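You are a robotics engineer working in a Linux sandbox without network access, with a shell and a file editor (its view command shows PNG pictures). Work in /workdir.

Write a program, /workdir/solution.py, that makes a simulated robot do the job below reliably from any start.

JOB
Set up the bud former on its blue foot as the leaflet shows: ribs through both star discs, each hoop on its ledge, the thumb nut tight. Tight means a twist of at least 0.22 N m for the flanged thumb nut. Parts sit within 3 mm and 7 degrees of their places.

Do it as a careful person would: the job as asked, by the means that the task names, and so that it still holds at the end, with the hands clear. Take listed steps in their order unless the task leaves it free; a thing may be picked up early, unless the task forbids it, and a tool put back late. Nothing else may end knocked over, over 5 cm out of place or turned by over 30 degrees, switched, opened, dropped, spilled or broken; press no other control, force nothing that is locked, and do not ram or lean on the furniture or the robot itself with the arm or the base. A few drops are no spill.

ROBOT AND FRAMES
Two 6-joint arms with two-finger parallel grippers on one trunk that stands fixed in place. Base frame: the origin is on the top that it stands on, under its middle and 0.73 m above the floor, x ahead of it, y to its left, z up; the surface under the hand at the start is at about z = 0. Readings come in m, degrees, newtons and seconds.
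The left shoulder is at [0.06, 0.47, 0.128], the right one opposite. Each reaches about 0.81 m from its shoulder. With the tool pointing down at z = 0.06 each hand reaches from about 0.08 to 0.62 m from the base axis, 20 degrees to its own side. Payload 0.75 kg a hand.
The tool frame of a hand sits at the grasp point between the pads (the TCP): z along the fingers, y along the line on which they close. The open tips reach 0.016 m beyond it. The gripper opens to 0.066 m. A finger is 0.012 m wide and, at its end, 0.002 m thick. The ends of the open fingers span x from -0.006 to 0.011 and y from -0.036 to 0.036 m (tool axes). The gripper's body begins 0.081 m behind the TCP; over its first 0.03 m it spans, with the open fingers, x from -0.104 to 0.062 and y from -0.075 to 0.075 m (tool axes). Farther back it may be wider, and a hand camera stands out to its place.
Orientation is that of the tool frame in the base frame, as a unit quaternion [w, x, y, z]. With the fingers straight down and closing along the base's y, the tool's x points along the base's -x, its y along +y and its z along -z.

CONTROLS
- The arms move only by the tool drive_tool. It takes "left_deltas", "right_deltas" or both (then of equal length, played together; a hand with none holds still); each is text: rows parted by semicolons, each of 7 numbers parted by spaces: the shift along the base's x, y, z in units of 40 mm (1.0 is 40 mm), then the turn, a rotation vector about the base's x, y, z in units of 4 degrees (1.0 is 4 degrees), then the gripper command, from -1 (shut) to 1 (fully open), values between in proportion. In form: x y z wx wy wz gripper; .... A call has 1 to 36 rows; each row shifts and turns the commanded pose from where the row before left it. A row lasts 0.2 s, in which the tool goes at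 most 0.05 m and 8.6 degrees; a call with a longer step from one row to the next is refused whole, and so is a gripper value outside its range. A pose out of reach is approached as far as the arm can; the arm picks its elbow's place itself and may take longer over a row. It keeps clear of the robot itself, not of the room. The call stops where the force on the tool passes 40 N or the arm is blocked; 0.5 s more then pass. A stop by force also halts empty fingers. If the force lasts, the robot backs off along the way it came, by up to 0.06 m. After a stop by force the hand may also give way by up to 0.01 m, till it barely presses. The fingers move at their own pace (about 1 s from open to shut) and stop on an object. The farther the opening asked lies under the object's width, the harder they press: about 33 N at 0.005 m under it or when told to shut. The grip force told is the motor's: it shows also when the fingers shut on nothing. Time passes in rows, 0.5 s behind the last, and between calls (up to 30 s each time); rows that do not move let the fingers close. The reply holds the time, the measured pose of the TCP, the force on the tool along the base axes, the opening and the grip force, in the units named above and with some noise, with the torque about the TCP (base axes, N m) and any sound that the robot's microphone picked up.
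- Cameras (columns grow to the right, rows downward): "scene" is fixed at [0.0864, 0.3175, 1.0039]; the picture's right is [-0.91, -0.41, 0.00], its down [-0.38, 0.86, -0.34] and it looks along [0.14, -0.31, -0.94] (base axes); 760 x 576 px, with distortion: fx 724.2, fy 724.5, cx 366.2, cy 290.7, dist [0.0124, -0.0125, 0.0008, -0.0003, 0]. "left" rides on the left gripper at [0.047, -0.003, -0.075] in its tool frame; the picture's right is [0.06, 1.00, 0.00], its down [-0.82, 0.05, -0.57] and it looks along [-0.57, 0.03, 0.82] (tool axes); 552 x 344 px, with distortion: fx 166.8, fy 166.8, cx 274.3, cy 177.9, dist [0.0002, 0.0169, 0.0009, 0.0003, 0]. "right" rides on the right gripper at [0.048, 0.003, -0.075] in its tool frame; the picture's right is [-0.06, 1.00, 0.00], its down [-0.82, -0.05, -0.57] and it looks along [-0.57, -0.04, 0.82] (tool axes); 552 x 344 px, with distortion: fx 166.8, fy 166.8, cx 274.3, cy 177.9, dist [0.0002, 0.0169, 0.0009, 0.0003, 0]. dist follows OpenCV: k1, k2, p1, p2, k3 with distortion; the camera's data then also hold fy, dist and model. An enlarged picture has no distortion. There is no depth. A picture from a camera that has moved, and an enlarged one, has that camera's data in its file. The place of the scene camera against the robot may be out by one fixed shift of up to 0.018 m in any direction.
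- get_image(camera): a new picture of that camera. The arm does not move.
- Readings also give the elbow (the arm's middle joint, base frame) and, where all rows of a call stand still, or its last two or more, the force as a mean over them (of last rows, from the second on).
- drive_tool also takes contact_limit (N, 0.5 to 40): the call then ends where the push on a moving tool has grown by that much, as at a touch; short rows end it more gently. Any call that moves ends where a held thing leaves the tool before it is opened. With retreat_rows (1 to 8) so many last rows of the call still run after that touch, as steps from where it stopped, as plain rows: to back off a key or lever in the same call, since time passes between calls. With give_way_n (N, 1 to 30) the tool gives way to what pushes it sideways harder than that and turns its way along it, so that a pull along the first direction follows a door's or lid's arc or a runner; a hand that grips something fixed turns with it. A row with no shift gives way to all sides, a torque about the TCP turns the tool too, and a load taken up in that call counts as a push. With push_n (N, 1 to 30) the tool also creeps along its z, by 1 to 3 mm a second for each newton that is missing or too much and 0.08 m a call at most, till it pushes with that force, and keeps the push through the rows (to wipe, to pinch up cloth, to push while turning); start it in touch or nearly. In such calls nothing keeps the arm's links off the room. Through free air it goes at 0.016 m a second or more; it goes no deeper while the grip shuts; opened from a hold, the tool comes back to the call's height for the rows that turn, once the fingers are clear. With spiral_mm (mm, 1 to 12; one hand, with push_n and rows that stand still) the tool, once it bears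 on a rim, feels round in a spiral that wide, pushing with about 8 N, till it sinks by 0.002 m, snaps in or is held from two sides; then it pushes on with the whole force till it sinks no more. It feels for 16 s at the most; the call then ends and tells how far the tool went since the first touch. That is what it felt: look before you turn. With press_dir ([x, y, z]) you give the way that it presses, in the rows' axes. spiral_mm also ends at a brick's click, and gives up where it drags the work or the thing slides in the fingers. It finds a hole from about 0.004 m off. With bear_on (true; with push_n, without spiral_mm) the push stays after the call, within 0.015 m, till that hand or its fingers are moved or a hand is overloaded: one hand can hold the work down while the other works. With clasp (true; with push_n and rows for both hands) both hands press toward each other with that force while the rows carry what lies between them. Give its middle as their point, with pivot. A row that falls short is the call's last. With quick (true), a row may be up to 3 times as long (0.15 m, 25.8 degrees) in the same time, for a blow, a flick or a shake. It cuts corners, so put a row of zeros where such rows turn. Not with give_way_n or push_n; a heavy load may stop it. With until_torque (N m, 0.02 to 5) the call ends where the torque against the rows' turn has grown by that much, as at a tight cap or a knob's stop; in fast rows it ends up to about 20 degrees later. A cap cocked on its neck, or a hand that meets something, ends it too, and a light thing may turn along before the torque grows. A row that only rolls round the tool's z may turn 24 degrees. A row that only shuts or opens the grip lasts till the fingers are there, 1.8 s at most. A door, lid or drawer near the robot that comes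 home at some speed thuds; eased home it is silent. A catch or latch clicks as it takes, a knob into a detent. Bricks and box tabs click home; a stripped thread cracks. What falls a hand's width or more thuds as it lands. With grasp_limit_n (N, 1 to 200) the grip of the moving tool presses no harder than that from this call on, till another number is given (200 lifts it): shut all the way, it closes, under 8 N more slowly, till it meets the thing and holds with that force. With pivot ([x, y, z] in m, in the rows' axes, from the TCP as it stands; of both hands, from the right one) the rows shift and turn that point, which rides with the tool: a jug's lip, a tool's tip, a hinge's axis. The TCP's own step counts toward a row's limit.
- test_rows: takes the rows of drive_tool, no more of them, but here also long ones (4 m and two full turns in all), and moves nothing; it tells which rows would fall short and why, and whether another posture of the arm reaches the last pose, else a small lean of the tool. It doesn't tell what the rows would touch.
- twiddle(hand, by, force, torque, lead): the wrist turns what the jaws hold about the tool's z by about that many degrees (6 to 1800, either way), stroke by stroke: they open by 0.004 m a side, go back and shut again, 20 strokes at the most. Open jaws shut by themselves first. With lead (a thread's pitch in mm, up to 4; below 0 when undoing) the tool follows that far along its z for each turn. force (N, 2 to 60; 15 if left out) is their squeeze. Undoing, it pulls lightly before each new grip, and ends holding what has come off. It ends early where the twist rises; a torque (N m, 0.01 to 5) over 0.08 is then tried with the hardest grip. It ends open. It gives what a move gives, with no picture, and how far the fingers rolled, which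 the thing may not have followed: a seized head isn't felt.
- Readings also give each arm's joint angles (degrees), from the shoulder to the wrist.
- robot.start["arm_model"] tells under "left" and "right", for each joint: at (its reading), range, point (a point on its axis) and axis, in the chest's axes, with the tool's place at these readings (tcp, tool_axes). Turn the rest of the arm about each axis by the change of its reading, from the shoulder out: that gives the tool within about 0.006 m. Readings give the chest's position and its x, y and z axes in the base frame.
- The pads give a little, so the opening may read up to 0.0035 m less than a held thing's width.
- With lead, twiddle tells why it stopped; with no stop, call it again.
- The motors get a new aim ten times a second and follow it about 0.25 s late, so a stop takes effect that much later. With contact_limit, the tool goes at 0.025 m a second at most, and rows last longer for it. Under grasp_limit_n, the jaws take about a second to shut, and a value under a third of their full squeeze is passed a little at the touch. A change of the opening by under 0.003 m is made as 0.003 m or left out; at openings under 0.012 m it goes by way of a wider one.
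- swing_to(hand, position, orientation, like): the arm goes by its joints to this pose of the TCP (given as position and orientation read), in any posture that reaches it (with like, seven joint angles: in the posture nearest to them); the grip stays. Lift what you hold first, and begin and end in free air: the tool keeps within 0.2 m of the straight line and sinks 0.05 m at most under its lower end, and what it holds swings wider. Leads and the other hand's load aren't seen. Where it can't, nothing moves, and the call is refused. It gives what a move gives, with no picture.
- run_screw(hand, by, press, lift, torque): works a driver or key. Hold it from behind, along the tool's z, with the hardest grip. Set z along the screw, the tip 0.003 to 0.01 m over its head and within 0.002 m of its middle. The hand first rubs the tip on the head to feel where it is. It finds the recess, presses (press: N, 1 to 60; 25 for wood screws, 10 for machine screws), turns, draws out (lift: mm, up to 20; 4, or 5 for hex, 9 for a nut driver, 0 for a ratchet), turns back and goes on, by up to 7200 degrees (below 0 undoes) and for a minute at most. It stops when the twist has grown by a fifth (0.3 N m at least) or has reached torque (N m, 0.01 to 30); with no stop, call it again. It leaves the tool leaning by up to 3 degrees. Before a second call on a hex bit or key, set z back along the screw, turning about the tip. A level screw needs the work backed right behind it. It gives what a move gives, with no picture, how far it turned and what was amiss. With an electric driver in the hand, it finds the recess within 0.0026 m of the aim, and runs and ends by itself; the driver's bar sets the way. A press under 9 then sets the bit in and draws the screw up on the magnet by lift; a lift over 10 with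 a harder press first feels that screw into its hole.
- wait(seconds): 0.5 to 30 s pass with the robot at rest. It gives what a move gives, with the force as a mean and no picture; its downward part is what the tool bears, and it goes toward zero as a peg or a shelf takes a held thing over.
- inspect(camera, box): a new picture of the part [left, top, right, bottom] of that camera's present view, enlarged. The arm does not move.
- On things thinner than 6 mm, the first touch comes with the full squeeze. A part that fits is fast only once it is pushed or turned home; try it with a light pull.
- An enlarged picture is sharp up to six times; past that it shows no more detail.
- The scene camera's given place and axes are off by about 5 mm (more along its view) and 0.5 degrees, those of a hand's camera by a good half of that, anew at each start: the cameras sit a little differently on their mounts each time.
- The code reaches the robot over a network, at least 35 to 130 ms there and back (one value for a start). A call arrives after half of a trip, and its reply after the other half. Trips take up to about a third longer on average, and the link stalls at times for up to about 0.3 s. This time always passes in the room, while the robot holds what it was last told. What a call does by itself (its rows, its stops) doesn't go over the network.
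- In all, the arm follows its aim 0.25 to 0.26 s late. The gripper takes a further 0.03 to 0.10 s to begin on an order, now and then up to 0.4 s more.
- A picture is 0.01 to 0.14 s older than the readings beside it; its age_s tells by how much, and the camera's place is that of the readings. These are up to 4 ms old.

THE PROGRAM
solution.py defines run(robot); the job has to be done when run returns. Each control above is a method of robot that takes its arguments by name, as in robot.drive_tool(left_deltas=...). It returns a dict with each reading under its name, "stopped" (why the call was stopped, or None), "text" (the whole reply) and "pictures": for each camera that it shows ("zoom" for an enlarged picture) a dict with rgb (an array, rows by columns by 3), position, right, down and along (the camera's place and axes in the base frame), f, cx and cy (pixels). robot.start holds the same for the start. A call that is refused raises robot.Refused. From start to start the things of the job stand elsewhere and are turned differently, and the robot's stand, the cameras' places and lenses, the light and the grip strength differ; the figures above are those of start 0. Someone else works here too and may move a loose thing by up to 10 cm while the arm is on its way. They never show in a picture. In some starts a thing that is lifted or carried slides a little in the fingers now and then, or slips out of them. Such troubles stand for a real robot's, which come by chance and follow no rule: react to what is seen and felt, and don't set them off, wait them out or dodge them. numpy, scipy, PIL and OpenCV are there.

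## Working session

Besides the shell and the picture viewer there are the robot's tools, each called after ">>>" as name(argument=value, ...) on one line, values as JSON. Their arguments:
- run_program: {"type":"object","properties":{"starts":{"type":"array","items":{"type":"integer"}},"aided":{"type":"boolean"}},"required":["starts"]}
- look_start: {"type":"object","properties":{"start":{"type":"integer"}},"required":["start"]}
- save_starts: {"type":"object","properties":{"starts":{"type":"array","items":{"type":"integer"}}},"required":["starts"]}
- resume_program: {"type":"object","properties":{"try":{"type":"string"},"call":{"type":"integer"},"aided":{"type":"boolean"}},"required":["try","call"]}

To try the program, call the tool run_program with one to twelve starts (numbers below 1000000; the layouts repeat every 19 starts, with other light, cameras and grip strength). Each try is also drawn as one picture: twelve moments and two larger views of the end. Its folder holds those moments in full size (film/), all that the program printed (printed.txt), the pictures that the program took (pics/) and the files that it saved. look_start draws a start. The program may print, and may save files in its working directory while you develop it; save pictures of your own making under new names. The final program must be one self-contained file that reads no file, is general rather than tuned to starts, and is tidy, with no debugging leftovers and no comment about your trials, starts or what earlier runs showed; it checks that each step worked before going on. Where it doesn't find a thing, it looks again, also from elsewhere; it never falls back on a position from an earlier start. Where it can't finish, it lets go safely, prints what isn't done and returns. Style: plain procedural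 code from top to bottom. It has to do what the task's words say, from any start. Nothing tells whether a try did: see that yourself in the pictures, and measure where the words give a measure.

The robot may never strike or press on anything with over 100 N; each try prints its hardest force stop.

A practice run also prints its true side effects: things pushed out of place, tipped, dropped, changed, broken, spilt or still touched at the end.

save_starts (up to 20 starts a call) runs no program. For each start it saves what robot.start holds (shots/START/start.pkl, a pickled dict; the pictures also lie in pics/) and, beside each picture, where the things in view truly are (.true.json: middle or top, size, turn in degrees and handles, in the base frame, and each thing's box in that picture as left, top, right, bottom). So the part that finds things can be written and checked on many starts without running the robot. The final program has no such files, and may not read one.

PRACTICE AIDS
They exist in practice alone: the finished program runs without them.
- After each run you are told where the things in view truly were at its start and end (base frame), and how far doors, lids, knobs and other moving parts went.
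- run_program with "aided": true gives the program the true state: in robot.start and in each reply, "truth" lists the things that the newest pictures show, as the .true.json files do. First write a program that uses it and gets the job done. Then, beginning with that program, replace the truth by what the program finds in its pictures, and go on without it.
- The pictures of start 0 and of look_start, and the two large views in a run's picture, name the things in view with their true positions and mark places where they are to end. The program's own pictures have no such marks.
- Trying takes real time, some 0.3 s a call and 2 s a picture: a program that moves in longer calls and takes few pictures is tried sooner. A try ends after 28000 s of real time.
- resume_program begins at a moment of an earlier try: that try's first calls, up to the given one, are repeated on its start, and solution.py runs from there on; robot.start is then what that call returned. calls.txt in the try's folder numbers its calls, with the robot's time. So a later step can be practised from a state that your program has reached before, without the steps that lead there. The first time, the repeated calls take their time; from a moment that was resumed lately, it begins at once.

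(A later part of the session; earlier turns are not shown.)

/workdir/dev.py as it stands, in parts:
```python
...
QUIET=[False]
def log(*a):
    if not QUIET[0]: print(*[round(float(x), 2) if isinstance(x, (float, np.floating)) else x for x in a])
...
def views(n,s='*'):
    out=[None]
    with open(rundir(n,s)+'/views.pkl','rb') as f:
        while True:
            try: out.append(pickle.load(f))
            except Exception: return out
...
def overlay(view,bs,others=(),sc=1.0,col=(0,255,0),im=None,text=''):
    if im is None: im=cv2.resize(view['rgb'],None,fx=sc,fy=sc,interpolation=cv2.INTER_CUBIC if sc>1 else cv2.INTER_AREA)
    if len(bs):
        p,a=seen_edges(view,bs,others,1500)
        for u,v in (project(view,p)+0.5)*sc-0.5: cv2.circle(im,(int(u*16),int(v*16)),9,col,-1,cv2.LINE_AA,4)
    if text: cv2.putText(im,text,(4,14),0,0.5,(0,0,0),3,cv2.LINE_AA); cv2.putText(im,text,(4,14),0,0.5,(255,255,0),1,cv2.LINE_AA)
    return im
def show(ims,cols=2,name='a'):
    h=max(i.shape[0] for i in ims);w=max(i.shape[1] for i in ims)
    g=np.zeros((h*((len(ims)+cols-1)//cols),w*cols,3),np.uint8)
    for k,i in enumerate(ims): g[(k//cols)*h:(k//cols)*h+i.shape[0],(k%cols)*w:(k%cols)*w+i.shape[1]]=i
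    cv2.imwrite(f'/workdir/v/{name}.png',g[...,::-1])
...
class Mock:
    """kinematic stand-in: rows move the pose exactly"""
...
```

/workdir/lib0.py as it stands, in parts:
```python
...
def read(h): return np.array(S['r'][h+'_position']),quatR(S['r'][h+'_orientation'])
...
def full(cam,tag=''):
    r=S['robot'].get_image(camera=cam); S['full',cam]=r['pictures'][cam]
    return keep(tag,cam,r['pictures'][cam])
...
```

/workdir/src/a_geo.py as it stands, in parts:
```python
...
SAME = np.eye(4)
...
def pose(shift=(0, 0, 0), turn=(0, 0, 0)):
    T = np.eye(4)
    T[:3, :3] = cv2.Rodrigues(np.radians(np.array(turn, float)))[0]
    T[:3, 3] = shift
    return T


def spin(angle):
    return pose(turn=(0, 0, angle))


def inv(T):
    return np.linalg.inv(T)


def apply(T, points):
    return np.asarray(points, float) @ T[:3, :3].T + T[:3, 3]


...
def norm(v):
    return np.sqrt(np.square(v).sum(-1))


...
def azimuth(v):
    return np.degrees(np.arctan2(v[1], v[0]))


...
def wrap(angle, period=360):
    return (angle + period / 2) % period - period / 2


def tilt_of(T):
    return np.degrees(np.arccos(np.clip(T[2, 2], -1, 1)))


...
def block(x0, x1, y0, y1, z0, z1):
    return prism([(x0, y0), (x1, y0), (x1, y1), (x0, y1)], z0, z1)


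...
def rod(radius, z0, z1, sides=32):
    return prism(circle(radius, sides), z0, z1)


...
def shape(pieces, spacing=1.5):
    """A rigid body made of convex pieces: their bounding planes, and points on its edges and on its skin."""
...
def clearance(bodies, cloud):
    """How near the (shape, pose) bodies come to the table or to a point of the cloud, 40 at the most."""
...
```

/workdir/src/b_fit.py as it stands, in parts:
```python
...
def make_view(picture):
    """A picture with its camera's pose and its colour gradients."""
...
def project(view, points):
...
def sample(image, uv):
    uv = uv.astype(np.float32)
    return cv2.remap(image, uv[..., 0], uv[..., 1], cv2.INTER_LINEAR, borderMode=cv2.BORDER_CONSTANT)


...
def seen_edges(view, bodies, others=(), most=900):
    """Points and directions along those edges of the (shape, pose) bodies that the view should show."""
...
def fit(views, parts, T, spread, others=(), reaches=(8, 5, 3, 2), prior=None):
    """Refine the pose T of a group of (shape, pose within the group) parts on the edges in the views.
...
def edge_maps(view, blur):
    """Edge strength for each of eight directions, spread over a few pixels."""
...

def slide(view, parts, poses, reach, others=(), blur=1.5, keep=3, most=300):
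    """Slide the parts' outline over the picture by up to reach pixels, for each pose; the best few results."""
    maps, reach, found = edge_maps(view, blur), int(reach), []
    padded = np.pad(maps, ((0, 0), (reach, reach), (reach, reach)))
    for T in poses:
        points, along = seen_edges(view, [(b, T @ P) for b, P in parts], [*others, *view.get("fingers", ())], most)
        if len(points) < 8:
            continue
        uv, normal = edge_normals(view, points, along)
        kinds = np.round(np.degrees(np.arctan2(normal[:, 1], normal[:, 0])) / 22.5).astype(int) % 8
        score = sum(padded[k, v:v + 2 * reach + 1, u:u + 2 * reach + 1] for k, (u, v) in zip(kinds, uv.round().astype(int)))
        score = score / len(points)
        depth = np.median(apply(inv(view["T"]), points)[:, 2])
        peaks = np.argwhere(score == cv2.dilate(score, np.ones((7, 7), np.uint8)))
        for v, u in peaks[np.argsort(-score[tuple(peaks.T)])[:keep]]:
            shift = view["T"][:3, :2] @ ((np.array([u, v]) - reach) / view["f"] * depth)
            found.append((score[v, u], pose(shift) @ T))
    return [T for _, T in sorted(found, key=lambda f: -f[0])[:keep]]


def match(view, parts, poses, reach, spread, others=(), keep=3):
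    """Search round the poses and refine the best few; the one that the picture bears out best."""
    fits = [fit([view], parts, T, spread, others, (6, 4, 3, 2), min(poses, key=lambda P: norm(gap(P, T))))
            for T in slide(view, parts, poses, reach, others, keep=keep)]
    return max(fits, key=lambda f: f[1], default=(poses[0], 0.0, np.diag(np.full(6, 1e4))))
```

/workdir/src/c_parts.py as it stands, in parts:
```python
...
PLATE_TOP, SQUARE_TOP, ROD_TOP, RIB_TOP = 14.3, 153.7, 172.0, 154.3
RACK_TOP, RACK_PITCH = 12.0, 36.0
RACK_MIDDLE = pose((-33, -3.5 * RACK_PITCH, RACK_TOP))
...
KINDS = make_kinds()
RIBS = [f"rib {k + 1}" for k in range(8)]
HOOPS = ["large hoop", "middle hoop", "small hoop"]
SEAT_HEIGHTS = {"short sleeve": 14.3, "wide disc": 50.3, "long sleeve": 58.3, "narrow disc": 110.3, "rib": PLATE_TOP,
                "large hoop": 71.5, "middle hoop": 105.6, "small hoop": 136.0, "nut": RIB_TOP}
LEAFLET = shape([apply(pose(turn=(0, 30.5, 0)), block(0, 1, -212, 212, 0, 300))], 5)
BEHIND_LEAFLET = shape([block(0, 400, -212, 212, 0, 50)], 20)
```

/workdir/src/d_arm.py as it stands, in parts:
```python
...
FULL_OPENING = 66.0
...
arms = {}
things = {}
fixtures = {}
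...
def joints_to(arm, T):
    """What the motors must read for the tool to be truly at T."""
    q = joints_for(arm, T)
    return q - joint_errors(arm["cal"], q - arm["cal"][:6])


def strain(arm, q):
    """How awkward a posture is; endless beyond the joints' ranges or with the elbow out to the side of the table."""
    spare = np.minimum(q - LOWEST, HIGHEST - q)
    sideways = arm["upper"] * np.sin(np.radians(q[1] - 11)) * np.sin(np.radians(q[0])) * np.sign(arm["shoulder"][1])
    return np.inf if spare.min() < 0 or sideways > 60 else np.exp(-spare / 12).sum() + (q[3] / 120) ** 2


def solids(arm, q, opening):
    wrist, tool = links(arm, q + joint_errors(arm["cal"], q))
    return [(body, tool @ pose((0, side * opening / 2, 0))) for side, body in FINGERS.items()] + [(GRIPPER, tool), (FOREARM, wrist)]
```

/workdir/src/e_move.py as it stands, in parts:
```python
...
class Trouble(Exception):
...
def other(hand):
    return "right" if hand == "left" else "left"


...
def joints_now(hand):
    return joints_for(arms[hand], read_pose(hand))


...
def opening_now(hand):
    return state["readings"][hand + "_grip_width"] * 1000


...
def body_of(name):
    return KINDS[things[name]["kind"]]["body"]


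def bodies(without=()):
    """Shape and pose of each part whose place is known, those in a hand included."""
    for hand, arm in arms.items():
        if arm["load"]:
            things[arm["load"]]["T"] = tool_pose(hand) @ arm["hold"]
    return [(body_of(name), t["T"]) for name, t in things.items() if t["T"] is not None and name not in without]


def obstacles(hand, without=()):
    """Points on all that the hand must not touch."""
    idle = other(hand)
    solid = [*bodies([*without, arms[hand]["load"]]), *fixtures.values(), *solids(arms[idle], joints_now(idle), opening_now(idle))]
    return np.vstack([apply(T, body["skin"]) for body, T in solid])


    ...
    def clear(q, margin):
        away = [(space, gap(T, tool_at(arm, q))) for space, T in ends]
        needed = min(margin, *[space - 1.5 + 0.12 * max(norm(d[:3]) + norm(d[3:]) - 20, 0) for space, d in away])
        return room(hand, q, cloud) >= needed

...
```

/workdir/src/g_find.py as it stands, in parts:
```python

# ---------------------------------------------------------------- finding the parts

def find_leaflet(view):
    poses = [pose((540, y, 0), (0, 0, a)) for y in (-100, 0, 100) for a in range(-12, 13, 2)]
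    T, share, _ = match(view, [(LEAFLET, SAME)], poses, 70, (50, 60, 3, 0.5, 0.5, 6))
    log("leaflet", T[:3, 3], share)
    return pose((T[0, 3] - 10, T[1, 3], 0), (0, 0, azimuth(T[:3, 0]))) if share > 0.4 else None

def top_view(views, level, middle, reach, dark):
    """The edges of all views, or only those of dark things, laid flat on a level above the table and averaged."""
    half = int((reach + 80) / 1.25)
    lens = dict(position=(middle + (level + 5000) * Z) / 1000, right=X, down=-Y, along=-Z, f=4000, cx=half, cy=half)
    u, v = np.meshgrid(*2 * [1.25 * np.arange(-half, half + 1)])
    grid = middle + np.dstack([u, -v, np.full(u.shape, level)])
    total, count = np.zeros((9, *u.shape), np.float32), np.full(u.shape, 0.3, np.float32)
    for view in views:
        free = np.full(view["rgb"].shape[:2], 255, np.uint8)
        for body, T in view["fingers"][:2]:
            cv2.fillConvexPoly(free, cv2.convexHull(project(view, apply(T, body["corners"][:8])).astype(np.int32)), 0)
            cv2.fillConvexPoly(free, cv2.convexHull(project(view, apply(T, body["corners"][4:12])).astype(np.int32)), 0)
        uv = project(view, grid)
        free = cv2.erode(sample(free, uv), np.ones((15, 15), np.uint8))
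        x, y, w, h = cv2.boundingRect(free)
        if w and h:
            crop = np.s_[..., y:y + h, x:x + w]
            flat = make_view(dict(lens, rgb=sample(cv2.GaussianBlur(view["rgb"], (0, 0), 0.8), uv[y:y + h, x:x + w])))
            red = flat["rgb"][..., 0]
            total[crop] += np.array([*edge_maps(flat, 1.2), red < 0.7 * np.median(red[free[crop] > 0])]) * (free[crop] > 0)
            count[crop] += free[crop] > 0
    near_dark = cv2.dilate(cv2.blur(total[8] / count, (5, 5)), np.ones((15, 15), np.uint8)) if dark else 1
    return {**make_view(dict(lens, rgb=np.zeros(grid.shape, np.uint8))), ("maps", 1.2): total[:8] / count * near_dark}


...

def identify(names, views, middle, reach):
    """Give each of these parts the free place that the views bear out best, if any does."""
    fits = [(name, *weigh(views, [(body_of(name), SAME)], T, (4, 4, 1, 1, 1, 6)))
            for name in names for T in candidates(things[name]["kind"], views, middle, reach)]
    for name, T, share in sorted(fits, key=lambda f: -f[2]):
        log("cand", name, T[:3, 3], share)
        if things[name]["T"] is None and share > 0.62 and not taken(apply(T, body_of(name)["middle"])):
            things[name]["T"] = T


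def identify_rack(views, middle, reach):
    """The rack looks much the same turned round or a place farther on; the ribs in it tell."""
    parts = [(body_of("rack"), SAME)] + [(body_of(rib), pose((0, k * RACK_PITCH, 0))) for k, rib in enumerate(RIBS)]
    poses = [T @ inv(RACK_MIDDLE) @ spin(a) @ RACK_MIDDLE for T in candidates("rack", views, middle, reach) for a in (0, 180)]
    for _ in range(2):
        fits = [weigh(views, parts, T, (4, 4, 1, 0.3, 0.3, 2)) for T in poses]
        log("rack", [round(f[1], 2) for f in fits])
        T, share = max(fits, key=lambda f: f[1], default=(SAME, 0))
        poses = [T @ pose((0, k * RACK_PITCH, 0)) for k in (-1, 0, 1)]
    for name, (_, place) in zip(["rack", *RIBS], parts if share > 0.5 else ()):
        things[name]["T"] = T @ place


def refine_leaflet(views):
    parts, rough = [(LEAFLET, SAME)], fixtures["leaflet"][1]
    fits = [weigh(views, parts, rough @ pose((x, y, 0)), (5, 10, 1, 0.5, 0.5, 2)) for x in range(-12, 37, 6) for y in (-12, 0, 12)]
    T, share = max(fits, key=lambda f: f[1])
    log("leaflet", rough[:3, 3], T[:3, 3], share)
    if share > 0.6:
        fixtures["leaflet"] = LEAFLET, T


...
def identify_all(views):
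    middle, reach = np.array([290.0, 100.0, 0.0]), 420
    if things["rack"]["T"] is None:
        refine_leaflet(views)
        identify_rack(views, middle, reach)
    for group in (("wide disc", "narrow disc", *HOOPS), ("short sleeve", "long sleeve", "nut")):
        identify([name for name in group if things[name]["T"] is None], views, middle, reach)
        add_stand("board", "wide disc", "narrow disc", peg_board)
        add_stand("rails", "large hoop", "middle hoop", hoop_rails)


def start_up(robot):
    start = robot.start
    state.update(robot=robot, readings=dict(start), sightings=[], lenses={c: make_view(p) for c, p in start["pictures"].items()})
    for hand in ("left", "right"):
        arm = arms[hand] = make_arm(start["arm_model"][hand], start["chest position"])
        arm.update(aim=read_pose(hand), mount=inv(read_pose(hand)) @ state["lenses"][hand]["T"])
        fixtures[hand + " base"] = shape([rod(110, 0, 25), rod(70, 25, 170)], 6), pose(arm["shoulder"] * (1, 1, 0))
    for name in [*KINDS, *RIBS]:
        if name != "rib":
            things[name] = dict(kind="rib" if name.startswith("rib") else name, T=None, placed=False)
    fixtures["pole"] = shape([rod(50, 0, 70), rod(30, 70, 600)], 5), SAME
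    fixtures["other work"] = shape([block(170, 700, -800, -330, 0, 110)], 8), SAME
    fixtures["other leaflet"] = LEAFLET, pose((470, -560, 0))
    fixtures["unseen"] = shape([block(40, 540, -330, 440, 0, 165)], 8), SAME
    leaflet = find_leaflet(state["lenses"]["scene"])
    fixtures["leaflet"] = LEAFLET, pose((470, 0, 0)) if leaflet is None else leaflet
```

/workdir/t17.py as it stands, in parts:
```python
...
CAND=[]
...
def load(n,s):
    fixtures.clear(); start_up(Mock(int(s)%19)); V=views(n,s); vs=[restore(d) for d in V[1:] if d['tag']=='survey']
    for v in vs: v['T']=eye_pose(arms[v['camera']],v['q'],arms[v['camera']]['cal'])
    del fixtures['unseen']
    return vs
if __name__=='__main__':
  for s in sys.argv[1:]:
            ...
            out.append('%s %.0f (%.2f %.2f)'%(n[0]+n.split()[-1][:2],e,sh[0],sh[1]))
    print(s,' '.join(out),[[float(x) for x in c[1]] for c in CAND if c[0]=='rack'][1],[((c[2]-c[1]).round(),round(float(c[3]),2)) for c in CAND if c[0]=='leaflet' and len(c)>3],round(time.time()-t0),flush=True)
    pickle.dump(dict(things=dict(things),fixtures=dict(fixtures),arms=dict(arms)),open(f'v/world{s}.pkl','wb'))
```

View /workdir/v/a.png

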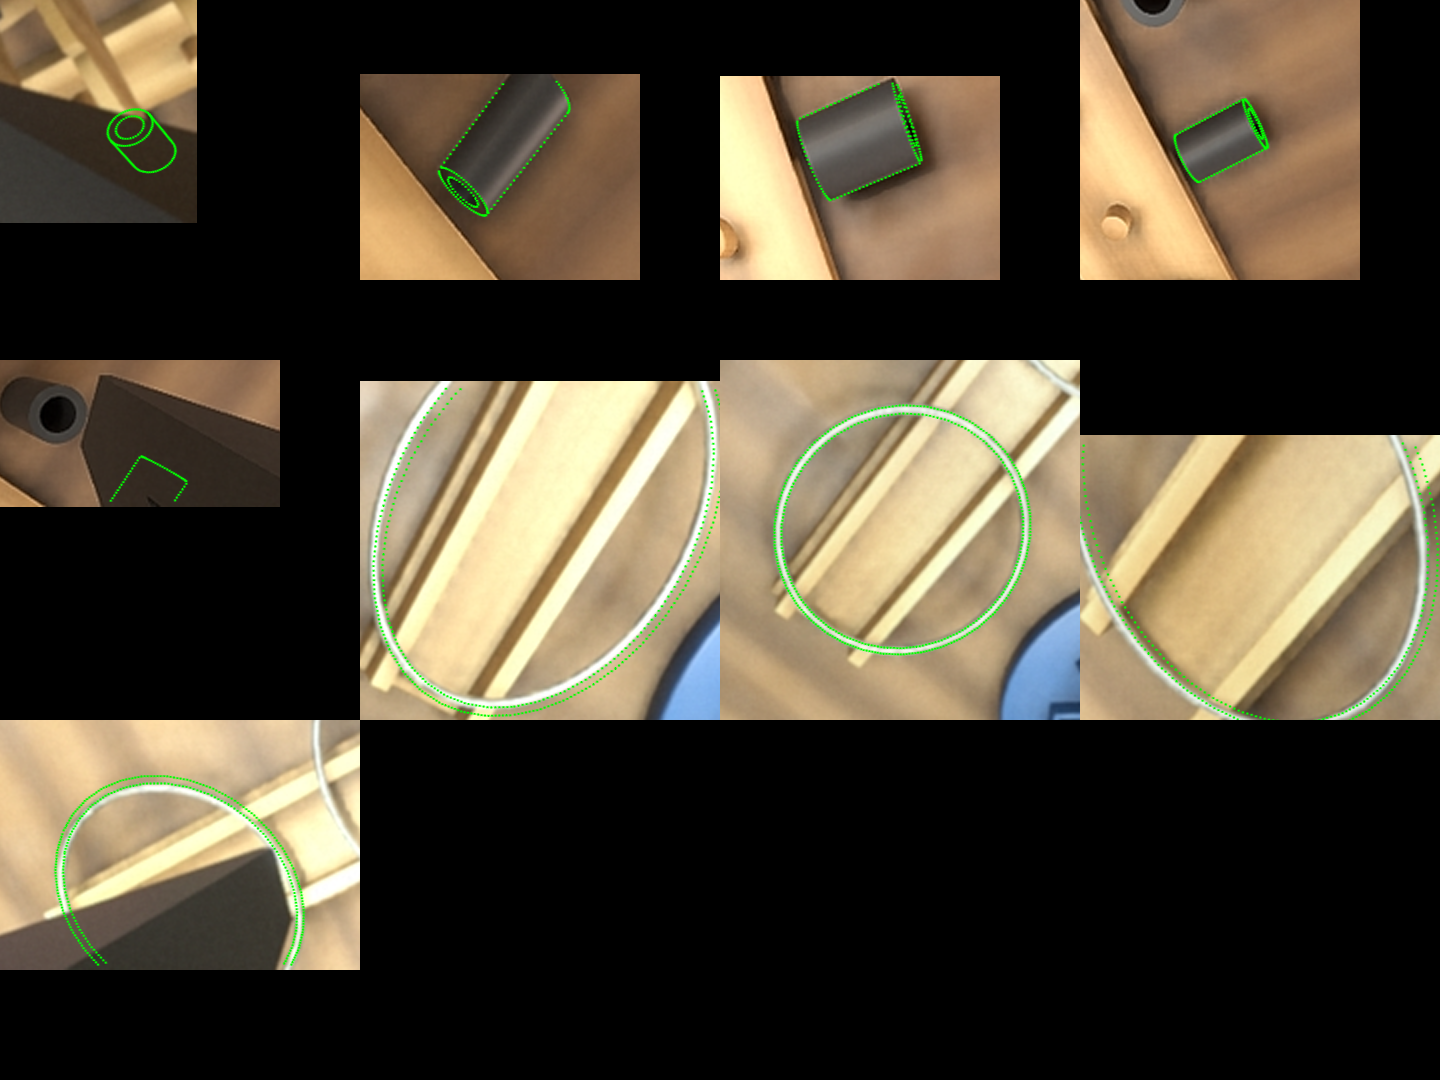

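```bash
cd /workdir && python3 - <<'E'
p='src/g_find.py'; s=open(p).read()
a=s.index("def top_view");b=s.index("def identify(")
s=s[:a]+'''def top_view(views, level, middle, half):
    """The views laid flat on a level above the table: their averaged edges, and where they show something dark."""
    lens = dict(position=(middle + (level + 5000) * Z) / 1000, right=X, down=-Y, along=-Z, f=5000 / MAP_PIXEL, cx=half, cy=half)
    u, v = np.meshgrid(*2 * [MAP_PIXEL * np.arange(-half, half + 1)])
    grid = middle + np.dstack([u, -v, np.full(u.shape, level)])
    total, count = np.zeros((9, *u.shape), np.float32), np.full(u.shape, 0.3, np.float32)
    for view in views:
        free = np.full(view["rgb"].shape[:2], 255, np.uint8)
        for (body, T), part in product(view["fingers"][:2], (slice(0, 8), slice(4, 12))):
            cv2.fillConvexPoly(free, cv2.convexHull(project(view, apply(T, body["corners"][part])).astype(np.int32)), 0)
        uv = project(view, grid)
        free = cv2.erode(sample(free, uv), np.ones((15, 15), np.uint8))
        x, y, w, h = cv2.boundingRect(free)
        if w and h:
            crop = np.s_[..., y:y + h, x:x + w]
            flat = make_view(dict(lens, rgb=sample(cv2.GaussianBlur(view["rgb"], (0, 0), 0.8), uv[y:y + h, x:x + w])))
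            red, seen = flat["rgb"][..., 0], free[crop] > 0
            total[crop] += np.array([*edge_maps(flat, 1.2), red < 0.8 * np.median(red[seen])]) * seen
            count[crop] += seen
    blank = make_view(dict(lens, rgb=np.zeros(grid.shape, np.uint8)))
    return {**blank, ("maps", 1.2): total[:8] / count, "dark": cv2.blur(total[8] / count, (11, 11)), "grid": grid}


def taken(points):
    """Which of the points lie within something known, or behind the leaflet."""
    solid = [(KINDS[t["kind"]]["hull"], t["T"]) for t in things.values() if t["T"] is not None and "hoop" not in t["kind"]]
    out = np.zeros(points.shape[:-1], bool)
    for body, T in [*solid, *fixtures.values(), (BEHIND_LEAFLET, fixtures["leaflet"][1])]:
        near = norm(points - apply(T, body["middle"])) < body["radius"]
        for planes in body["planes"]:
            out[near] |= (apply(inv(T), points[near]) @ planes[:, :3].T + planes[:, 3]).max(1) < 0
    return out


def candidates(kind, views, middle, reach):
    """Free places where the outline of a part at rest suits the views best."""
    body, reach, found = KINDS[kind]["body"], int(reach / MAP_PIXEL), []
    for level, rests in KINDS[kind]["rests"].items():
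        top, best = top_view(views, level, middle, reach + 64), []
        places = top["grid"][64:-64, 64:-64] + (apply(rests[0], body["middle"])[2] - level) * Z
        weight = ~taken(places) * (top["dark"][64:-64, 64:-64] if "sleeve" in kind else 1)
        for T in slide(top, [(body, SAME)], [pose(middle) @ R for R in rests], reach, blur=1.2, keep=60, most=120, weight=weight):
            if all(norm(apply(T, body["middle"]) - apply(B, body["middle"])) > 8 for B in best):
                best.append(T)
        found += best[:4]
    return found


def weigh(views, parts, T, spread):
    """Fit the parts to all views. They differ a little in their errors, so each one judges the result on its own."""
    T = fit(views, parts, T, spread, bodies(), (6, 4, 3, 2))[0]
    counts = [len(seen_edges(v, [(b, T @ P) for b, P in parts], [*bodies(), *v["fingers"]])[0]) for v in views]
    shares = [n * match(v, parts, [T], 9, (2, 2, 1, 0.2, 0.2, 0.2), bodies(), 1)[1] for v, n in zip(views, counts) if n]
    return T, sum(shares) / (sum(counts) + 10)


'''+s[b:]
s=s.replace("not taken(apply(T, body_of(name)[\"middle\"]))","not taken(apply(T, [body_of(name)[\"middle\"]]))[0]")
a=s.index("def identify_rack");b=s.index("def refine_leaflet")
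s=s[:a]+'''def identify_rack(views, middle, reach):
    """The rack looks much the same turned round or a place farther on; the ribs in it tell."""
    rib = body_of(RIBS[0])
    parts = [(body_of("rack"), SAME)] + [(rib, pose((0, k * RACK_PITCH, 0))) for k in range(8)]
    poses = [T @ inv(RACK_MIDDLE) @ spin(a) @ RACK_MIDDLE for T in candidates("rack", views, middle, reach) for a in (0, 180)]
    fits = [fit(views, parts, T, (4, 4, 1, 0.3, 0.3, 2), bodies(), (6, 4, 3, 2)) for T in poses]
    T = max(fits, key=lambda f: f[1], default=[SAME])[0]
    shares = [weigh(views, [(rib, SAME)], T @ pose((0, k * RACK_PITCH, 0)), (1, 1, 1, 0.3, 0.3, 0.3))[1] for k in range(-2, 10)]
    means = np.convolve(shares, np.full(8, 1 / 8), "valid")
    log("rack", np.array(shares))
    for name, (_, place) in zip(["rack", *RIBS], parts if means.max() > 0.55 else ()):
        things[name]["T"] = T @ pose((0, (means.argmax() - 2) * RACK_PITCH, 0)) @ place


'''+s[b:]
s=s.replace('''    fits = [weigh(views, parts, rough @ pose((x, y, 0)), (5, 10, 1, 0.5, 0.5, 2)) for x in range(-12, 37, 6) for y in (-12, 0, 12)]
    T, share = max(fits, key=lambda f: f[1])
''','''    fits = [fit(views, parts, rough @ pose((x, y, 0)), (5, 10, 1, 0.5, 0.5, 2)) for x in range(-18, 37, 6) for y in (-12, 0, 12)]
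    T, share = weigh(views, parts, max(fits, key=lambda f: f[1])[0], (5, 10, 1, 0.5, 0.5, 2))
''')
s=s.replace('''finding the parts

''','''finding the parts

MAP_PIXEL = 1.25


''',1)
open(p,'w').write(s)
p='src/b_fit.py'; s=open(p).read()
s=s.replace("keep=3, most=300):","keep=3, most=300, weight=1):").replace("score = score / len(points)","score = score * np.float32(weight) / len(points)")
s=s.replace("peaks = np.argwhere(score == cv2.dilate(score, np.ones((7, 7), np.uint8)))","peaks = np.argwhere((score > 0) & (score == cv2.dilate(score, np.ones((7, 7), np.uint8))))")
open(p,'w').write(s)
s=open('t17.py').read().replace("[[float(x) for x in c[1]] for c in CAND if c[0]=='rack'][1]","[c[1][[1,2,9,10]] for c in CAND if c[0]=='rack'][0]").replace("((c[2]-c[1]).round(),round(float(c[3]),2))","round(float(c[3]),2)")
open('t17.py','w').write(s)
E
export OMP_NUM_THREADS=1 OPENBLAS_NUM_THREADS=1; python3 t17.py 0 1 2 3 4 5 > v/o1 & python3 t17.py 6 7 8 9 10 11 > v/o2; wait; cat v/o1 v/o2
```

```text
0 ssl 5 (0.97 0.83) lsl 4 (0.90 0.66) wdi 4 (0.85 0.54) ndi 3 (0.84 0.52) lho 7 (0.85 0.59) mho 6 (0.88 0.64) sho 7 (0.87 0.70) nnu 5 (0.91 0.36) r1 6 (0.00 0.00) [0.28 0.79 0.65 0.44] [0.87] 67
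1 ssl 2 (0.97 0.66) lsl 3 (0.89 0.61) wdi 2 (0.84 0.52) ndi 2 (0.82 0.50) lho 3 (0.89 0.48) mho 4 (0.91 0.56) sho 3 (0.91 0.57) nnu 3 (0.94 0.35) r1 3 (0.00 0.00) [0.28 0.78 0.81 0.22] [0.91] 70
2 ssl 3 (0.92 0.59) lsl 2 (0.92 0.52) wdi 3 (0.84 0.52) ndi 5 (0.83 0.54) lho 1 (0.88 0.47) mho 2 (0.90 0.48) sho 2 (0.89 0.51) nnu 2 (0.89 0.88) r1 3 (0.00 0.00) [0.26 0.73 0.68 0.2 ] [0.84] 77
3 ssl 4 (0.93 0.73) lsl 3 (0.95 0.67) wdi 4 (0.86 0.54) ndi 5 (0.89 0.53) lho 5 (0.91 0.56) mho 6 (0.92 0.63) sho 5 (0.93 0.63) nnu 4 (0.93 0.35) r1 2 (0.00 0.00) [0.38 0.77 0.73 0.16] [0.92] 69
4 ssl 3 (0.83 0.77) lsl 3 (0.88 0.57) wdi 3 (0.86 0.53) ndi 3 (0.78 0.54) lho 0 (0.86 0.53) mho 1 (0.88 0.52) sho 1 (0.89 0.57) nnu 3 (0.80 0.38) r1 2 (0.00 0.00) [0.27 0.8  0.64 0.27] [0.85] 71
5 ssl 4 (0.92 0.71) lsl 8 (0.91 0.67) wdi 7 (0.87 0.54) ndi 10 (0.84 0.53) lho 4 (0.86 0.47) mho 6 (0.88 0.58) sho 4 (0.86 0.54) nnu 7 (0.90 0.27) r1 5 (0.00 0.00) [0.33 0.84 0.76 0.26] [0.91] 70
6 ssl 4 (0.98 0.80) lsl 4 (0.95 0.62) wdi 4 (0.88 0.57) ndi 4 (0.81 0.56) lho 2 (0.89 0.53) mho 4 (0.94 0.60) sho 3 (0.86 0.60) nnu 6 (0.92 0.92) r1 6 (0.00 0.00) [0.26 0.78 0.78 0.31] [0.87] 66
7 short sleeve NONE lsl 3 (0.96 0.61) wdi 3 (0.88 0.54) ndi 3 (0.87 0.51) lho 3 (0.92 0.45) mho 4 (0.94 0.56) sho 3 (0.94 0.59) nnu 2 (0.90 0.42) r1 3 (0.00 0.00) [0.24 0.76 0.72 0.33] [0.65] 69
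8 ssl 2 (0.93 0.69) lsl 2 (0.76 0.63) wdi 3 (0.87 0.52) ndi 3 (0.87 0.53) lho 3 (0.87 0.51) mho 4 (0.91 0.58) sho 3 (0.84 0.56) nnu 3 (0.91 0.33) r1 3 (0.00 0.00) [0.31 0.77 0.76 0.22] [0.91] 72
9 ssl 3 (0.97 0.78) lsl 3 (0.93 0.56) wdi 2 (0.86 0.53) ndi 3 (0.81 0.56) lho 2 (0.89 0.48) mho 2 (0.92 0.58) sho 2 (0.84 0.54) nnu 4 (0.92 0.39) r1 2 (0.00 0.00) [0.27 0.83 0.65 0.2 ] [0.81] 72
10 ssl 7 (0.86 0.74) lsl 6 (0.90 0.57) wdi 6 (0.79 0.56) ndi 8 (0.84 0.52) lho 2 (0.91 0.48) mho 4 (0.91 0.55) sho 2 (0.95 0.52) nnu 7 (0.83 0.45) r1 6 (0.00 0.00) [0.32 0.67 0.65 0.38] [0.83] 74
11 ssl 4 (0.83 0.77) lsl 4 (0.97 0.61) wdi 5 (0.90 0.59) ndi 4 (0.88 0.59) lho 5 (0.90 0.48) mho 4 (0.91 0.54) sho 5 (0.97 0.55) nnu 3 (0.93 0.66) r1 5 (0.00 0.00) [0.16 0.82 0.76 0.31] [0.9] 71
```

```bash
cd /workdir && cat > t18.py <<'E'
from t17 import *
s='7'; vs=load(11,s); W=pickle.load(open(f'v/world{s}.pkl','rb')); things.update(W['things']); fixtures.update(W['fixtures'])
mid=np.array([290,100,0.]); B=KINDS['short sleeve']['body']
for T in candidates('short sleeve',vs,mid,420):
    T2,sh=weigh(vs,[(B,SAME)],T,(4,4,1,1,1,6)); print(apply(T,B['middle']),T[:3,2],round(sh,2))
top=top_view(vs,12,mid,400); m=top['maps',1.2]
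im=np.dstack([np.clip(m[0]+m[1]+m[7],0,1),top['dark']*~taken(top['grid']),np.clip(m[4]+m[3]+m[5],0,1)])*255
show([im.astype(np.uint8)[100:500,200:600]],1)
E
python3 t18.py
```

```text
[333.75 323.75  18.  ] [0. 0. 1.] 0.34
[270.   331.25  18.  ] [0. 0. 1.] 0.33
[ 613.75 -267.5    18.  ] [0. 0. 1.] 0.17
[ 636.25 -255.     18.  ] [0. 0. 1.] 0.2
[-94.62 164.94  12.  ] [0.5  0.87 0.  ] 0.2
[ 640.91 -272.13   12.  ] [-0.67  0.74  0.  ] 0.22
[ 106.43 -233.42   12.  ] [0.81 0.59 0.  ] 0.42
[-85.88 159.94  12.  ] [0.31 0.95 0.  ] 0.24
```

View /workdir/v/a.png

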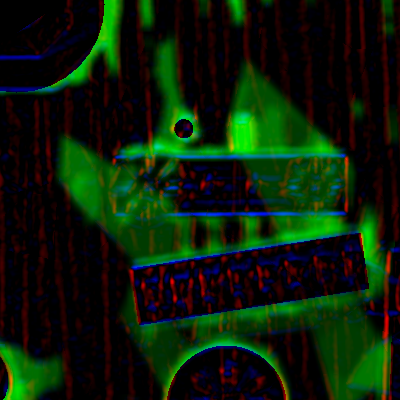

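```bash
cd /workdir && python3 - <<'E'
p='src/g_find.py'; s=open(p).read()
s=s.replace("(slice(0, 8), slice(4, 12))","(slice(0, 16), slice(16, 32))")
s=s.replace('''    out = np.zeros(points.shape[:-1], bool)
    for body, T in [*solid, *fixtures.values(), (BEHIND_LEAFLET, fixtures["leaflet"][1])]:''','''    out = (points[..., 0] < 0) | (apply(inv(fixtures["leaflet"][1]), points)[..., 0] > 0)
    for body, T in [*solid, *fixtures.values()]:''')
s=s.replace("within something known, or behind the leaflet","within something known, behind the robot or behind the leaflet")
open(p,'w').write(s)
p='src/c_parts.py'; s=open(p).read()
s=s.replace('BEHIND_LEAFLET = shape([block(0, 400, -212, 212, 0, 50)], 20)\n','')
open(p,'w').write(s)
E
python3 t18.py; export OMP_NUM_THREADS=1 OPENBLAS_NUM_THREADS=1; python3 t17.py 0 1 2 3 4 5 > v/o1 & python3 t17.py 6 7 8 9 10 11 > v/o2; wait; cat v/o1 v/o2 | grep -c NONE; grep -h ^7 v/o2
```

```text
[333.75 323.75  18.  ] [0. 0. 1.] 0.34
[270.   331.25  18.  ] [0. 0. 1.] 0.33
[335.  297.5  18. ] [0. 0. 1.] 0.3
[238.75 293.75  18.  ] [0. 0. 1.] 0.31
[ 106.43 -233.42   12.  ] [0.81 0.59 0.  ] 0.42
[ 347.44 -317.09   12.  ] [0.1  0.99 0.  ] 0.3
[346.19 292.31  12.  ] [1. 0. 0.] 0.36
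[396.15 189.91  12.  ] [-0.1   0.99  0.  ] 0.43
1
7 short sleeve NONE lsl 3 (0.96 0.61) wdi 3 (0.88 0.54) ndi 3 (0.87 0.51) lho 3 (0.92 0.45) mho 4 (0.94 0.56) sho 3 (0.94 0.59) nnu 2 (0.90 0.74) r1 3 (0.00 0.00) [0.24 0.76 0.72 0.33] [0.65] 74
```

```bash
cd /workdir && python3 - <<'E'
p='src/g_find.py'; s=open(p).read()
s=s.replace('''    blank = make_view(dict(lens, rgb=np.zeros(grid.shape, np.uint8)))
    return {**blank, ("maps", 1.2): total[:8] / count, "dark": cv2.blur(total[8] / count, (11, 11)), "grid": grid}
''','''    top = make_view(dict(lens, rgb=np.dstack(3 * [200 + 30 * (total[8] / count) ** 2])))
    top["maps", 1.2] = total[:8] / count + (2 * edge_maps(top, 2) if dark else 0)
    return top, ~taken(grid + rise * Z) * (cv2.blur(total[8] / count, (11, 11)) if dark else 1)
''')
s=s.replace('''def top_view(views, level, middle, half):
    """The views laid flat on a level above the table: their averaged edges, and where they show something dark."""''','''def top_view(views, middle, half, level, rise, dark):
    """The views laid flat on a level with their edges averaged, and where a part's middle, rise higher, may be."""''')
s=s.replace('''        top, best = top_view(views, level, middle, reach + 64), []
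        places = top["grid"][64:-64, 64:-64] + (apply(rests[0], body["middle"])[2] - level) * Z
        weight = ~taken(places) * (top["dark"][64:-64, 64:-64] if "sleeve" in kind else 1)
        for T in slide(top, [(body, SAME)], [pose(middle) @ R for R in rests], reach, blur=1.2, keep=60, most=120, weight=weight):''','''        top, weight = top_view(views, middle, reach + 64, level, apply(rests[0], body["middle"])[2] - level, "sleeve" in kind)
        poses, best = [pose(middle) @ R for R in rests], []
        for T in slide(top, [(body, SAME)], poses, reach, blur=1.2, keep=60, most=120, weight=weight[64:-64, 64:-64]):''')
open(p,'w').write(s)
s=open('t18.py').read(); s=s[:s.index('top=top_view')]; open('t18.py','w').write(s)
E
python3 t18.py
```

```text
[333.75 325.    18.  ] [0. 0. 1.] 0.35
[237.5 295.   18. ] [0. 0. 1.] 0.32
[ 338.75 -313.75   18.  ] [0. 0. 1.] 0.24
[270.   331.25  18.  ] [0. 0. 1.] 0.33
[341.2  298.55  12.  ] [-0.1   0.99  0.  ] 0.79
[342.45 309.79  12.  ] [1. 0. 0.] 0.34
[ 106.43 -233.42   12.  ] [0.81 0.59 0.  ] 0.42
[339.95 318.54  12.  ] [0.98 0.21 0.  ] 0.29
```

```bash
cd /workdir && cat > src/h_plan.py <<'E'


# ---------------------------------------------------------------- choosing a hand and a grasp

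def jaws_for(width):
    return min(width + (10 if width < 10 else 14), FULL_OPENING)


def seats(name):
    """The poses that a part may take in the former, in the foot's frame."""
    kind = things[name]["kind"]
    if kind == "rib":
        used = [azimuth(t["seat"][:3, 0]) for t in things.values() if t["kind"] == "rib" and t["seat"] is not None]
        turns = [spin(a) for a in range(0, 360, 45) if all(abs(wrap(a - b)) > 20 for b in used)]
    elif "hoop" in kind:
        turns = [spin(a + 22.5) for a in range(0, 360, 45)]
    else:
        turns = [S for S in KINDS[kind]["turns"] if S[2, 2] > 0]
    return [pose((0, 0, SEAT_HEIGHTS[kind])) @ S for S in turns]


def way_in(kind, seat, drop):
    """Poses of a part on its way to its seat, or to where it is let go to slide down the rest of the rod."""
    if kind == "rib":
        return [seat @ pose(shift) for shift in ((32, 0, 18), (0, 0, 18), (0, 0, 0))]
    return [pose((0, 0, z)) @ seat for z in np.linspace(ROD_TOP + 14 - seat[2, 3], drop, 5)]


def pick_lane(P, width):
    """Poses of the tool with the jaws' opening, in to a grasp and up with the part."""
    return [(P @ pose((0, 0, -back)), jaws_for(width)) for back in (0, 50, 25, 12)] + [(pose((0, 0, z)) @ P, width) for z in (0, 30)]


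def place_lane(way, G, width):
    """Poses of the tool with the jaws' opening, along a part's way and back from it."""
    return [(way[-1] @ G @ pose((0, 0, -back)), jaws_for(width)) for back in (0, 45, 20)] + [(T @ G, width) for T in way]


def lane_strain(hand, lane):
    arm, total, first = arms[hand], 0, None
    for T, _ in lane:
        q = joints_to(arm, T)
        first = q if first is None else first
        total = max(total, strain(arm, q) if np.abs(q - first).max() < 60 else np.inf)
        if total == np.inf:
            break
    return total


def lane_crowding(hand, lane, cloud):
    least = 40
    for T, opening in lane:
        least = min(least, clearance(solids(arms[hand], joints_to(arms[hand], T), opening), cloud))
        if least < 1:
            return np.inf
    return 4 * np.exp(-least / 3)


def best_lane(hand, options, clouds):
    """The cheapest of the (cost, lane, name, result) options, with the arm's strain and the lack of room counted in."""
    best = np.inf, None
    for cost, lane, name, result in sorted(((c + lane_strain(hand, lane), lane, *rest) for c, lane, *rest in options), key=lambda o: o[0]):
        if cost >= best[0]:
            break
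        best = min(best, (cost + lane_crowding(hand, lane, clouds[name]), result), key=lambda b: b[0])
    return best


def best_pick(hand, names, G, width, clouds):
    turns = KINDS[things[names[0]]["kind"]]["turns"]
    return best_lane(hand, [(0, pick_lane(things[n]["T"] @ S @ G, width), n, (n, S)) for n in names for S in turns], clouds)


def best_place(hand, name, G, width, clouds, goals):
    kind, F = things[name]["kind"], things["foot"]["T"]
    drops = (0, 8, 16, 24, 32, 44) if "sleeve" in kind or "disc" in kind else (0,)
    return best_lane(hand, [((drop / 16) ** 2, place_lane(way_in(kind, F @ seat, drop), G, width), name, (seat, drop))
                            for seat in goals for drop in drops], clouds)


def make_plan(names, goals):
    """Which hand takes which of these like parts, and how, to bring it to one of the goals; None if neither can."""
    best = dict(cost=np.inf)
    for hand in arms:
        clouds = {name: obstacles(hand, [name], False) for name in names}
        for cost, width, G in sorted(KINDS[things[names[0]]["kind"]]["grasps"], key=lambda g: g[0]):
            if cost < best["cost"]:
                placing, place = best_place(hand, names[0], G, width, clouds, goals)
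                picking, pick = best_pick(hand, names, G, width, clouds) if cost + placing < best["cost"] else (np.inf, None)
                if cost + placing + picking < best["cost"]:
                    best = dict(cost=cost + placing + picking, hand=hand, name=pick[0], turn=pick[1], grasp=G, width=width,
                                seat=place[0], drop=place[1], parts=(cost, picking, placing))
    return best if best["cost"] < np.inf else None
E
python3 - <<'E'
p='/workdir/src/e_move.py'; s=open(p).read()
s=s.replace('''def obstacles(hand, without=()):
    """Points on all that the hand must not touch."""
    idle = other(hand)
    solid = [*bodies([*without, arms[hand]["load"]]), *fixtures.values(), *solids(arms[idle], joints_now(idle), opening_now(idle))]
''','''def obstacles(hand, without=(), other_hand=True):
    """Points on all that the hand must not touch."""
    solid = [*bodies([*without, arms[hand]["load"]]), *fixtures.values()]
    if other_hand:
        solid += solids(arms[other(hand)], joints_now(other(hand)), opening_now(other(hand)))
''')
open(p,'w').write(s)
p='/workdir/src/g_find.py'; s=open(p).read()
s=s.replace("T=None, placed=False)","T=None, seat=None)")
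open(p,'w').write(s)
E
cat > t19.py <<'E'
from dev import *
QUIET[0]=True
def world(s):
    m=Mock(s); fixtures.clear(); start_up(m); W=pickle.load(open(f'v/world{s}.pkl','rb')); fixtures.clear(); fixtures.update(W['fixtures'])
    for n,t in W['things'].items(): things[n]['T']=t['T']
    if s==7: things['short sleeve']['T']=pose((341,306,0))@spin(94)@pose((-18,0,12),(0,90,0))
    return m
def desc(p):
    G=p['grasp']; return '%s %s c%.1f(%.1f %.1f %.1f) lean%d%s w%d z%d drop%d az%d'%(p['name'][0]+p['name'].split()[-1][:2],p['hand'][0],p['cost'],*p['parts'],round(180-tilt_of(G))*(1 if G[0,2]>=0 else -1),'f' if G[1,1]<0 else '',p['width'],G[2,3],p['drop'],azimuth(p['seat'][:3,0]))
def put(n,seat): things[n].update(seat=seat,T=things['foot']['T']@seat)
if __name__=='__main__':
  for s in map(int,sys.argv[1:]):
    world(s); out=[]; t0=time.time()
    for n in ['short sleeve','wide disc','long sleeve','narrow disc']+['rib']*8+HOOPS+['nut']:
        names=[r for r in RIBS if things[r]['seat'] is None] if n=='rib' else [n]
        p=make_plan(names,seats(names[0]))
        if p is None: out.append(n+' NONE '+(str([int(azimuth(S[:3,0])) for S in seats(names[0])]) if n=='rib' else '')); put(names[0],seats(names[0])[0])
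        else: out.append(desc(p)); put(p['name'],p['seat'])
    print(s,things['foot']['T'][:2,3].round(),round(time.time()-t0),'s\n  '+' | '.join(out),flush=True)
E
export OMP_NUM_THREADS=1 OPENBLAS_NUM_THREADS=1; timeout 550 python3 t19.py 0 > v/o1 & timeout 550 python3 t19.py 3 > v/o2; wait; cat v/o1 v/o2
```

```text
0 [325. -31.] 51 s
  ssl r c2.3(0.0 0.5 1.8) lean50 w24 z32 drop16 az0 | wdi l c2.2(1.5 0.4 0.4) lean30 w54 z13 drop0 az-90 | lsl l c1.0(0.0 0.2 0.8) lean-40 w24 z45 drop0 az165 | ndi l c0.6(0.2 0.4 0.1) lean-20f w58 z15 drop0 az180 | r1 r c1.5(0.3 1.0 0.2) lean-30f w6 z76 drop0 az180 | r2 l c1.6(0.8 0.2 0.6) lean-10 w6 z133 drop0 az90 | r3 r c2.0(1.3 0.3 0.4) lean-40f w6 z133 drop0 az-90 | r7 r c2.2(0.8 1.0 0.4) lean-50f w6 z75 drop0 az-45 | r4 l c2.6(0.3 1.8 0.5) lean-20f w6 z92 drop0 az135 | r5 l c3.1(0.3 1.8 1.0) lean-10 w6 z91 drop0 az45 | r8 r c3.6(0.8 1.2 1.6) lean-50f w6 z75 drop0 az-135 | rib NONE [0] | lho r c2.3(1.5 0.2 0.6) lean30f w4 z9 drop0 az-157 | mho r c4.0(1.5 1.3 1.2) lean30 w4 z9 drop0 az112 | sho r c4.9(1.5 1.3 2.1) lean30 w4 z9 drop0 az112 | nnu l c4.7(2.5 1.3 0.9) lean20 w29 z23 drop0 az-59
3 [371. -27.] 38 s
  ssl r c2.5(0.0 0.7 1.8) lean50 w24 z32 drop16 az0 | wdi l c2.3(1.5 0.3 0.4) lean30 w54 z13 drop0 az-90 | lsl l c1.0(0.0 0.1 0.8) lean-40 w24 z45 drop0 az165 | ndi l c0.7(0.2 0.3 0.2) lean-20f w58 z15 drop0 az180 | r4 r c1.1(0.3 0.5 0.2) lean-30 w6 z73 drop0 az180 | r3 r c1.1(0.3 0.6 0.2) lean-30 w6 z73 drop0 az-90 | r2 r c1.4(0.3 0.7 0.4) lean-30 w6 z73 drop0 az-45 | r1 r c0.5(0.1 0.1 0.3) lean-20f w6 z76 drop0 az-135 | r5 l c1.7(0.8 0.5 0.4) lean-20 w6 z132 drop0 az90 | r7 l c2.8(0.3 2.0 0.5) lean-20f w6 z92 drop0 az135 | rib NONE [0, 45] | rib NONE [45] | lho r c2.6(1.5 0.5 0.7) lean30f w4 z9 drop0 az-157 | middle hoop NONE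  | small hoop NONE  | nnu r c2.5(1.2 0.4 0.8) lean10 w29 z23 drop0 az29
```

```bash
cd /workdir && cat > t20.py <<'E'
from t19 import *
s=int(sys.argv[1]); world(s)
for n in ['short sleeve','wide disc','long sleeve','narrow disc']: put(n,seats(n)[0])
F=things['foot']['T']; print(F[:2,3], arms['left']['hand'])
if sys.argv[2]=='r':
  for full in (0,1):
    for a in range(0,360,45):
        out=[]
        for k,r in enumerate(RIBS[1:]):
            if full: put(r,pose((0,0,14.3),(0,0,a+45+45*k)))
        for hand in arms:
            clouds={n:obstacles(hand,[n],False) for n in RIBS[:1]}; res=[]
            for cost,w,G in KINDS['rib']['grasps']:
                c,_=best_place(hand,'rib 1',G,w,clouds,[pose((0,0,14.3),(0,0,a))])
                if c<np.inf: res.append((round(float(c),1),round(180-tilt_of(G))*(1 if G[0,2]>=0 else -1),round(G[2,3])))
            res.sort(); out.append('%s n%d leans %s best %s'%(hand[0],len(res),(min(r[1] for r in res),max(r[1] for r in res)) if res else '',res[:2]))
        print(full,a,' | '.join(out))
else:
  for r in RIBS: put(r,seats(r)[0])
  for n in HOOPS:
    hand='right'; clouds={n:obstacles(hand,[n],False)}
    print(n,[(k,round(float(best_pick(hand,[n],G,w,clouds)[0]),1),round(float(best_place(hand,n,G,w,clouds,seats(n))[0]),1)) for k,(c,w,G) in enumerate(KINDS[n]['grasps']) if k//6==2 or k//6==1]); put(n,seats(n)[0])
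E
export OMP_NUM_THREADS=1 OPENBLAS_NUM_THREADS=1; timeout 550 python3 t20.py 3 r > v/o1 & timeout 550 python3 t20.py 3 h > v/o2; wait; cat v/o1 v/o2
```

```text
[371.22 -26.57] 199.7132694639993
0 0 l n3 leans (30, 40) best [(2.8, 40, 134), (3.2, 40, 131)] | r n6 leans (20, 40) best [(1.6, 20, 134), (2.1, 30, 134)]
0 45 l n27 leans (-80, -30) best [(1.1, -40, 73), (1.1, -40, 76)] | r n2 leans (20, 30) best [(1.5, 20, 134), (1.6, 30, 134)]
0 90 l n17 leans (-50, 0) best [(0.2, -20, 134), (0.3, -40, 134)] | r n6 leans (20, 40) best [(1.5, 20, 134), (2.1, 30, 134)]
0 135 l n13 leans (-50, 0) best [(0.2, -20, 134), (0.3, -30, 134)] | r n9 leans (-10, 30) best [(1.6, 0, 92), (1.8, 30, 134)]
0 180 l n42 leans (-80, -10) best [(0.2, -30, 74), (0.2, -30, 76)] | r n53 leans (-80, 10) best [(0.1, -20, 75), (0.1, -20, 76)]
0 225 l n0 leans  best [] | r n27 leans (-70, 0) best [(0.1, -20, 76), (0.2, -20, 134)]
0 270 l n4 leans (30, 40) best [(2.5, 30, 134), (2.5, 40, 134)] | r n51 leans (-80, 10) best [(0.1, -20, 75), (0.1, -20, 76)]
0 315 l n1 leans (30, 30) best [(1.8, 30, 134)] | r n51 leans (-80, 10) best [(0.3, -20, 75), (0.4, -30, 74)]
1 0 l n0 leans  best [] | r n0 leans  best []
1 45 l n27 leans (-80, -30) best [(1.1, -40, 73), (1.1, -40, 76)] | r n0 leans  best []
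1 90 l n45 leans (-80, -10) best [(0.2, -30, 74), (0.2, -30, 76)] | r n0 leans  best []
1 135 l n41 leans (-80, -10) best [(0.3, -30, 76), (0.3, -20, 76)] | r n1 leans (-10, -10) best [(3.2, -10, 76)]
1 180 l n40 leans (-80, -10) best [(0.2, -30, 74), (0.3, -40, 73)] | r n43 leans (-80, -10) best [(0.2, -40, 73), (0.2, -40, 76)]
1 225 l n0 leans  best [] | r n22 leans (-70, -10) best [(0.3, -30, 76), (0.3, -20, 76)]
1 270 l n0 leans  best [] | r n42 leans (-80, -10) best [(0.2, -30, 74), (0.2, -30, 76)]
1 315 l n0 leans  best [] | r n42 leans (-80, -10) best [(0.4, -30, 74), (0.4, -30, 76)]
[371.22 -26.57] 199.7132694639993
large hoop [(6, 0.3, inf), (7, 0.9, inf), (8, inf, 1.6), (9, 0.3, inf), (10, 3.8, inf), (11, inf, 1.1), (12, 0.3, inf), (13, inf, 1.7), (14, inf, 0.7), (15, 0.3, inf), (16, 0.8, 1.7), (17, 0.5, 0.7)]
middle hoop [(6, 0.3, inf), (7, 1.9, inf), (8, inf, inf), (9, 0.3, inf), (10, 1.9, inf), (11, inf, 1.7), (12, 0.2, inf), (13, inf, inf), (14, inf, 1.2), (15, 0.1, inf), (16, inf, inf), (17, inf, 1.2)]
small hoop [(6, 1.3, inf), (7, inf, inf), (8, inf, inf), (9, 1.3, inf), (10, inf, inf), (11, inf, 2.6), (12, 1.0, inf), (13, inf, inf), (14, inf, 2.1), (15, 0.9, inf), (16, 3.7, inf), (17, inf, inf)]
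```

```bash
cd /workdir && cat > t21.py <<'E'
from t17 import *
ims=[]
for s in ('7','9'):
    vs=load(11,s); W=pickle.load(open(f'v/world{s}.pkl','rb')); things.update(W['things']); fixtures.update(W['fixtures'])
    R=fixtures['rails'][1]; L=158
    def rails(p): return shape([block(p[0],L+p[1],-p[2],p[2],0,p[3]),block(p[0],L+p[1],p[4],p[5],p[3],p[6]),block(p[0],L+p[1],-p[5],-p[4],p[3],p[6])])
    p=np.array([-74,61,27,12,17,24,27.5]); use=[v for v in vs if len(seen_edges(v,[(rails(p),R)],v['fingers'])[0])>300]
    def score(p): 
        B=rails(p); return np.mean([fit([v],[(B,SAME)],R,(2,2,.5,.2,.2,.5),(),(4,3,2))[1] for v in use])
    best=score(p)
    for step in (3,3,1.5,1.5,.7):
        for k in range(7):
            for d in (step,-step):
                q=p.copy(); q[k]+=d; sc=score(q)
                if sc>best: best,p=sc,q; break
    print(s,p,best,len(use))
    for v in use[:3]: ims.append(overlay(v,[(rails(p),fit([v],[(rails(p),SAME)],R,(2,2,.5,.2,.2,.5),(),(4,3,2))[0])]))
show(ims,3)
E
python3 t21.py
```

```text
7 [-69.5  67.7  29.3  11.2  18.5  25.5  29. ] 0.8083333333333333 2
9 [-74.   63.3  27.   15.   16.3  24.   28.2] 0.6953968253968253 3
```

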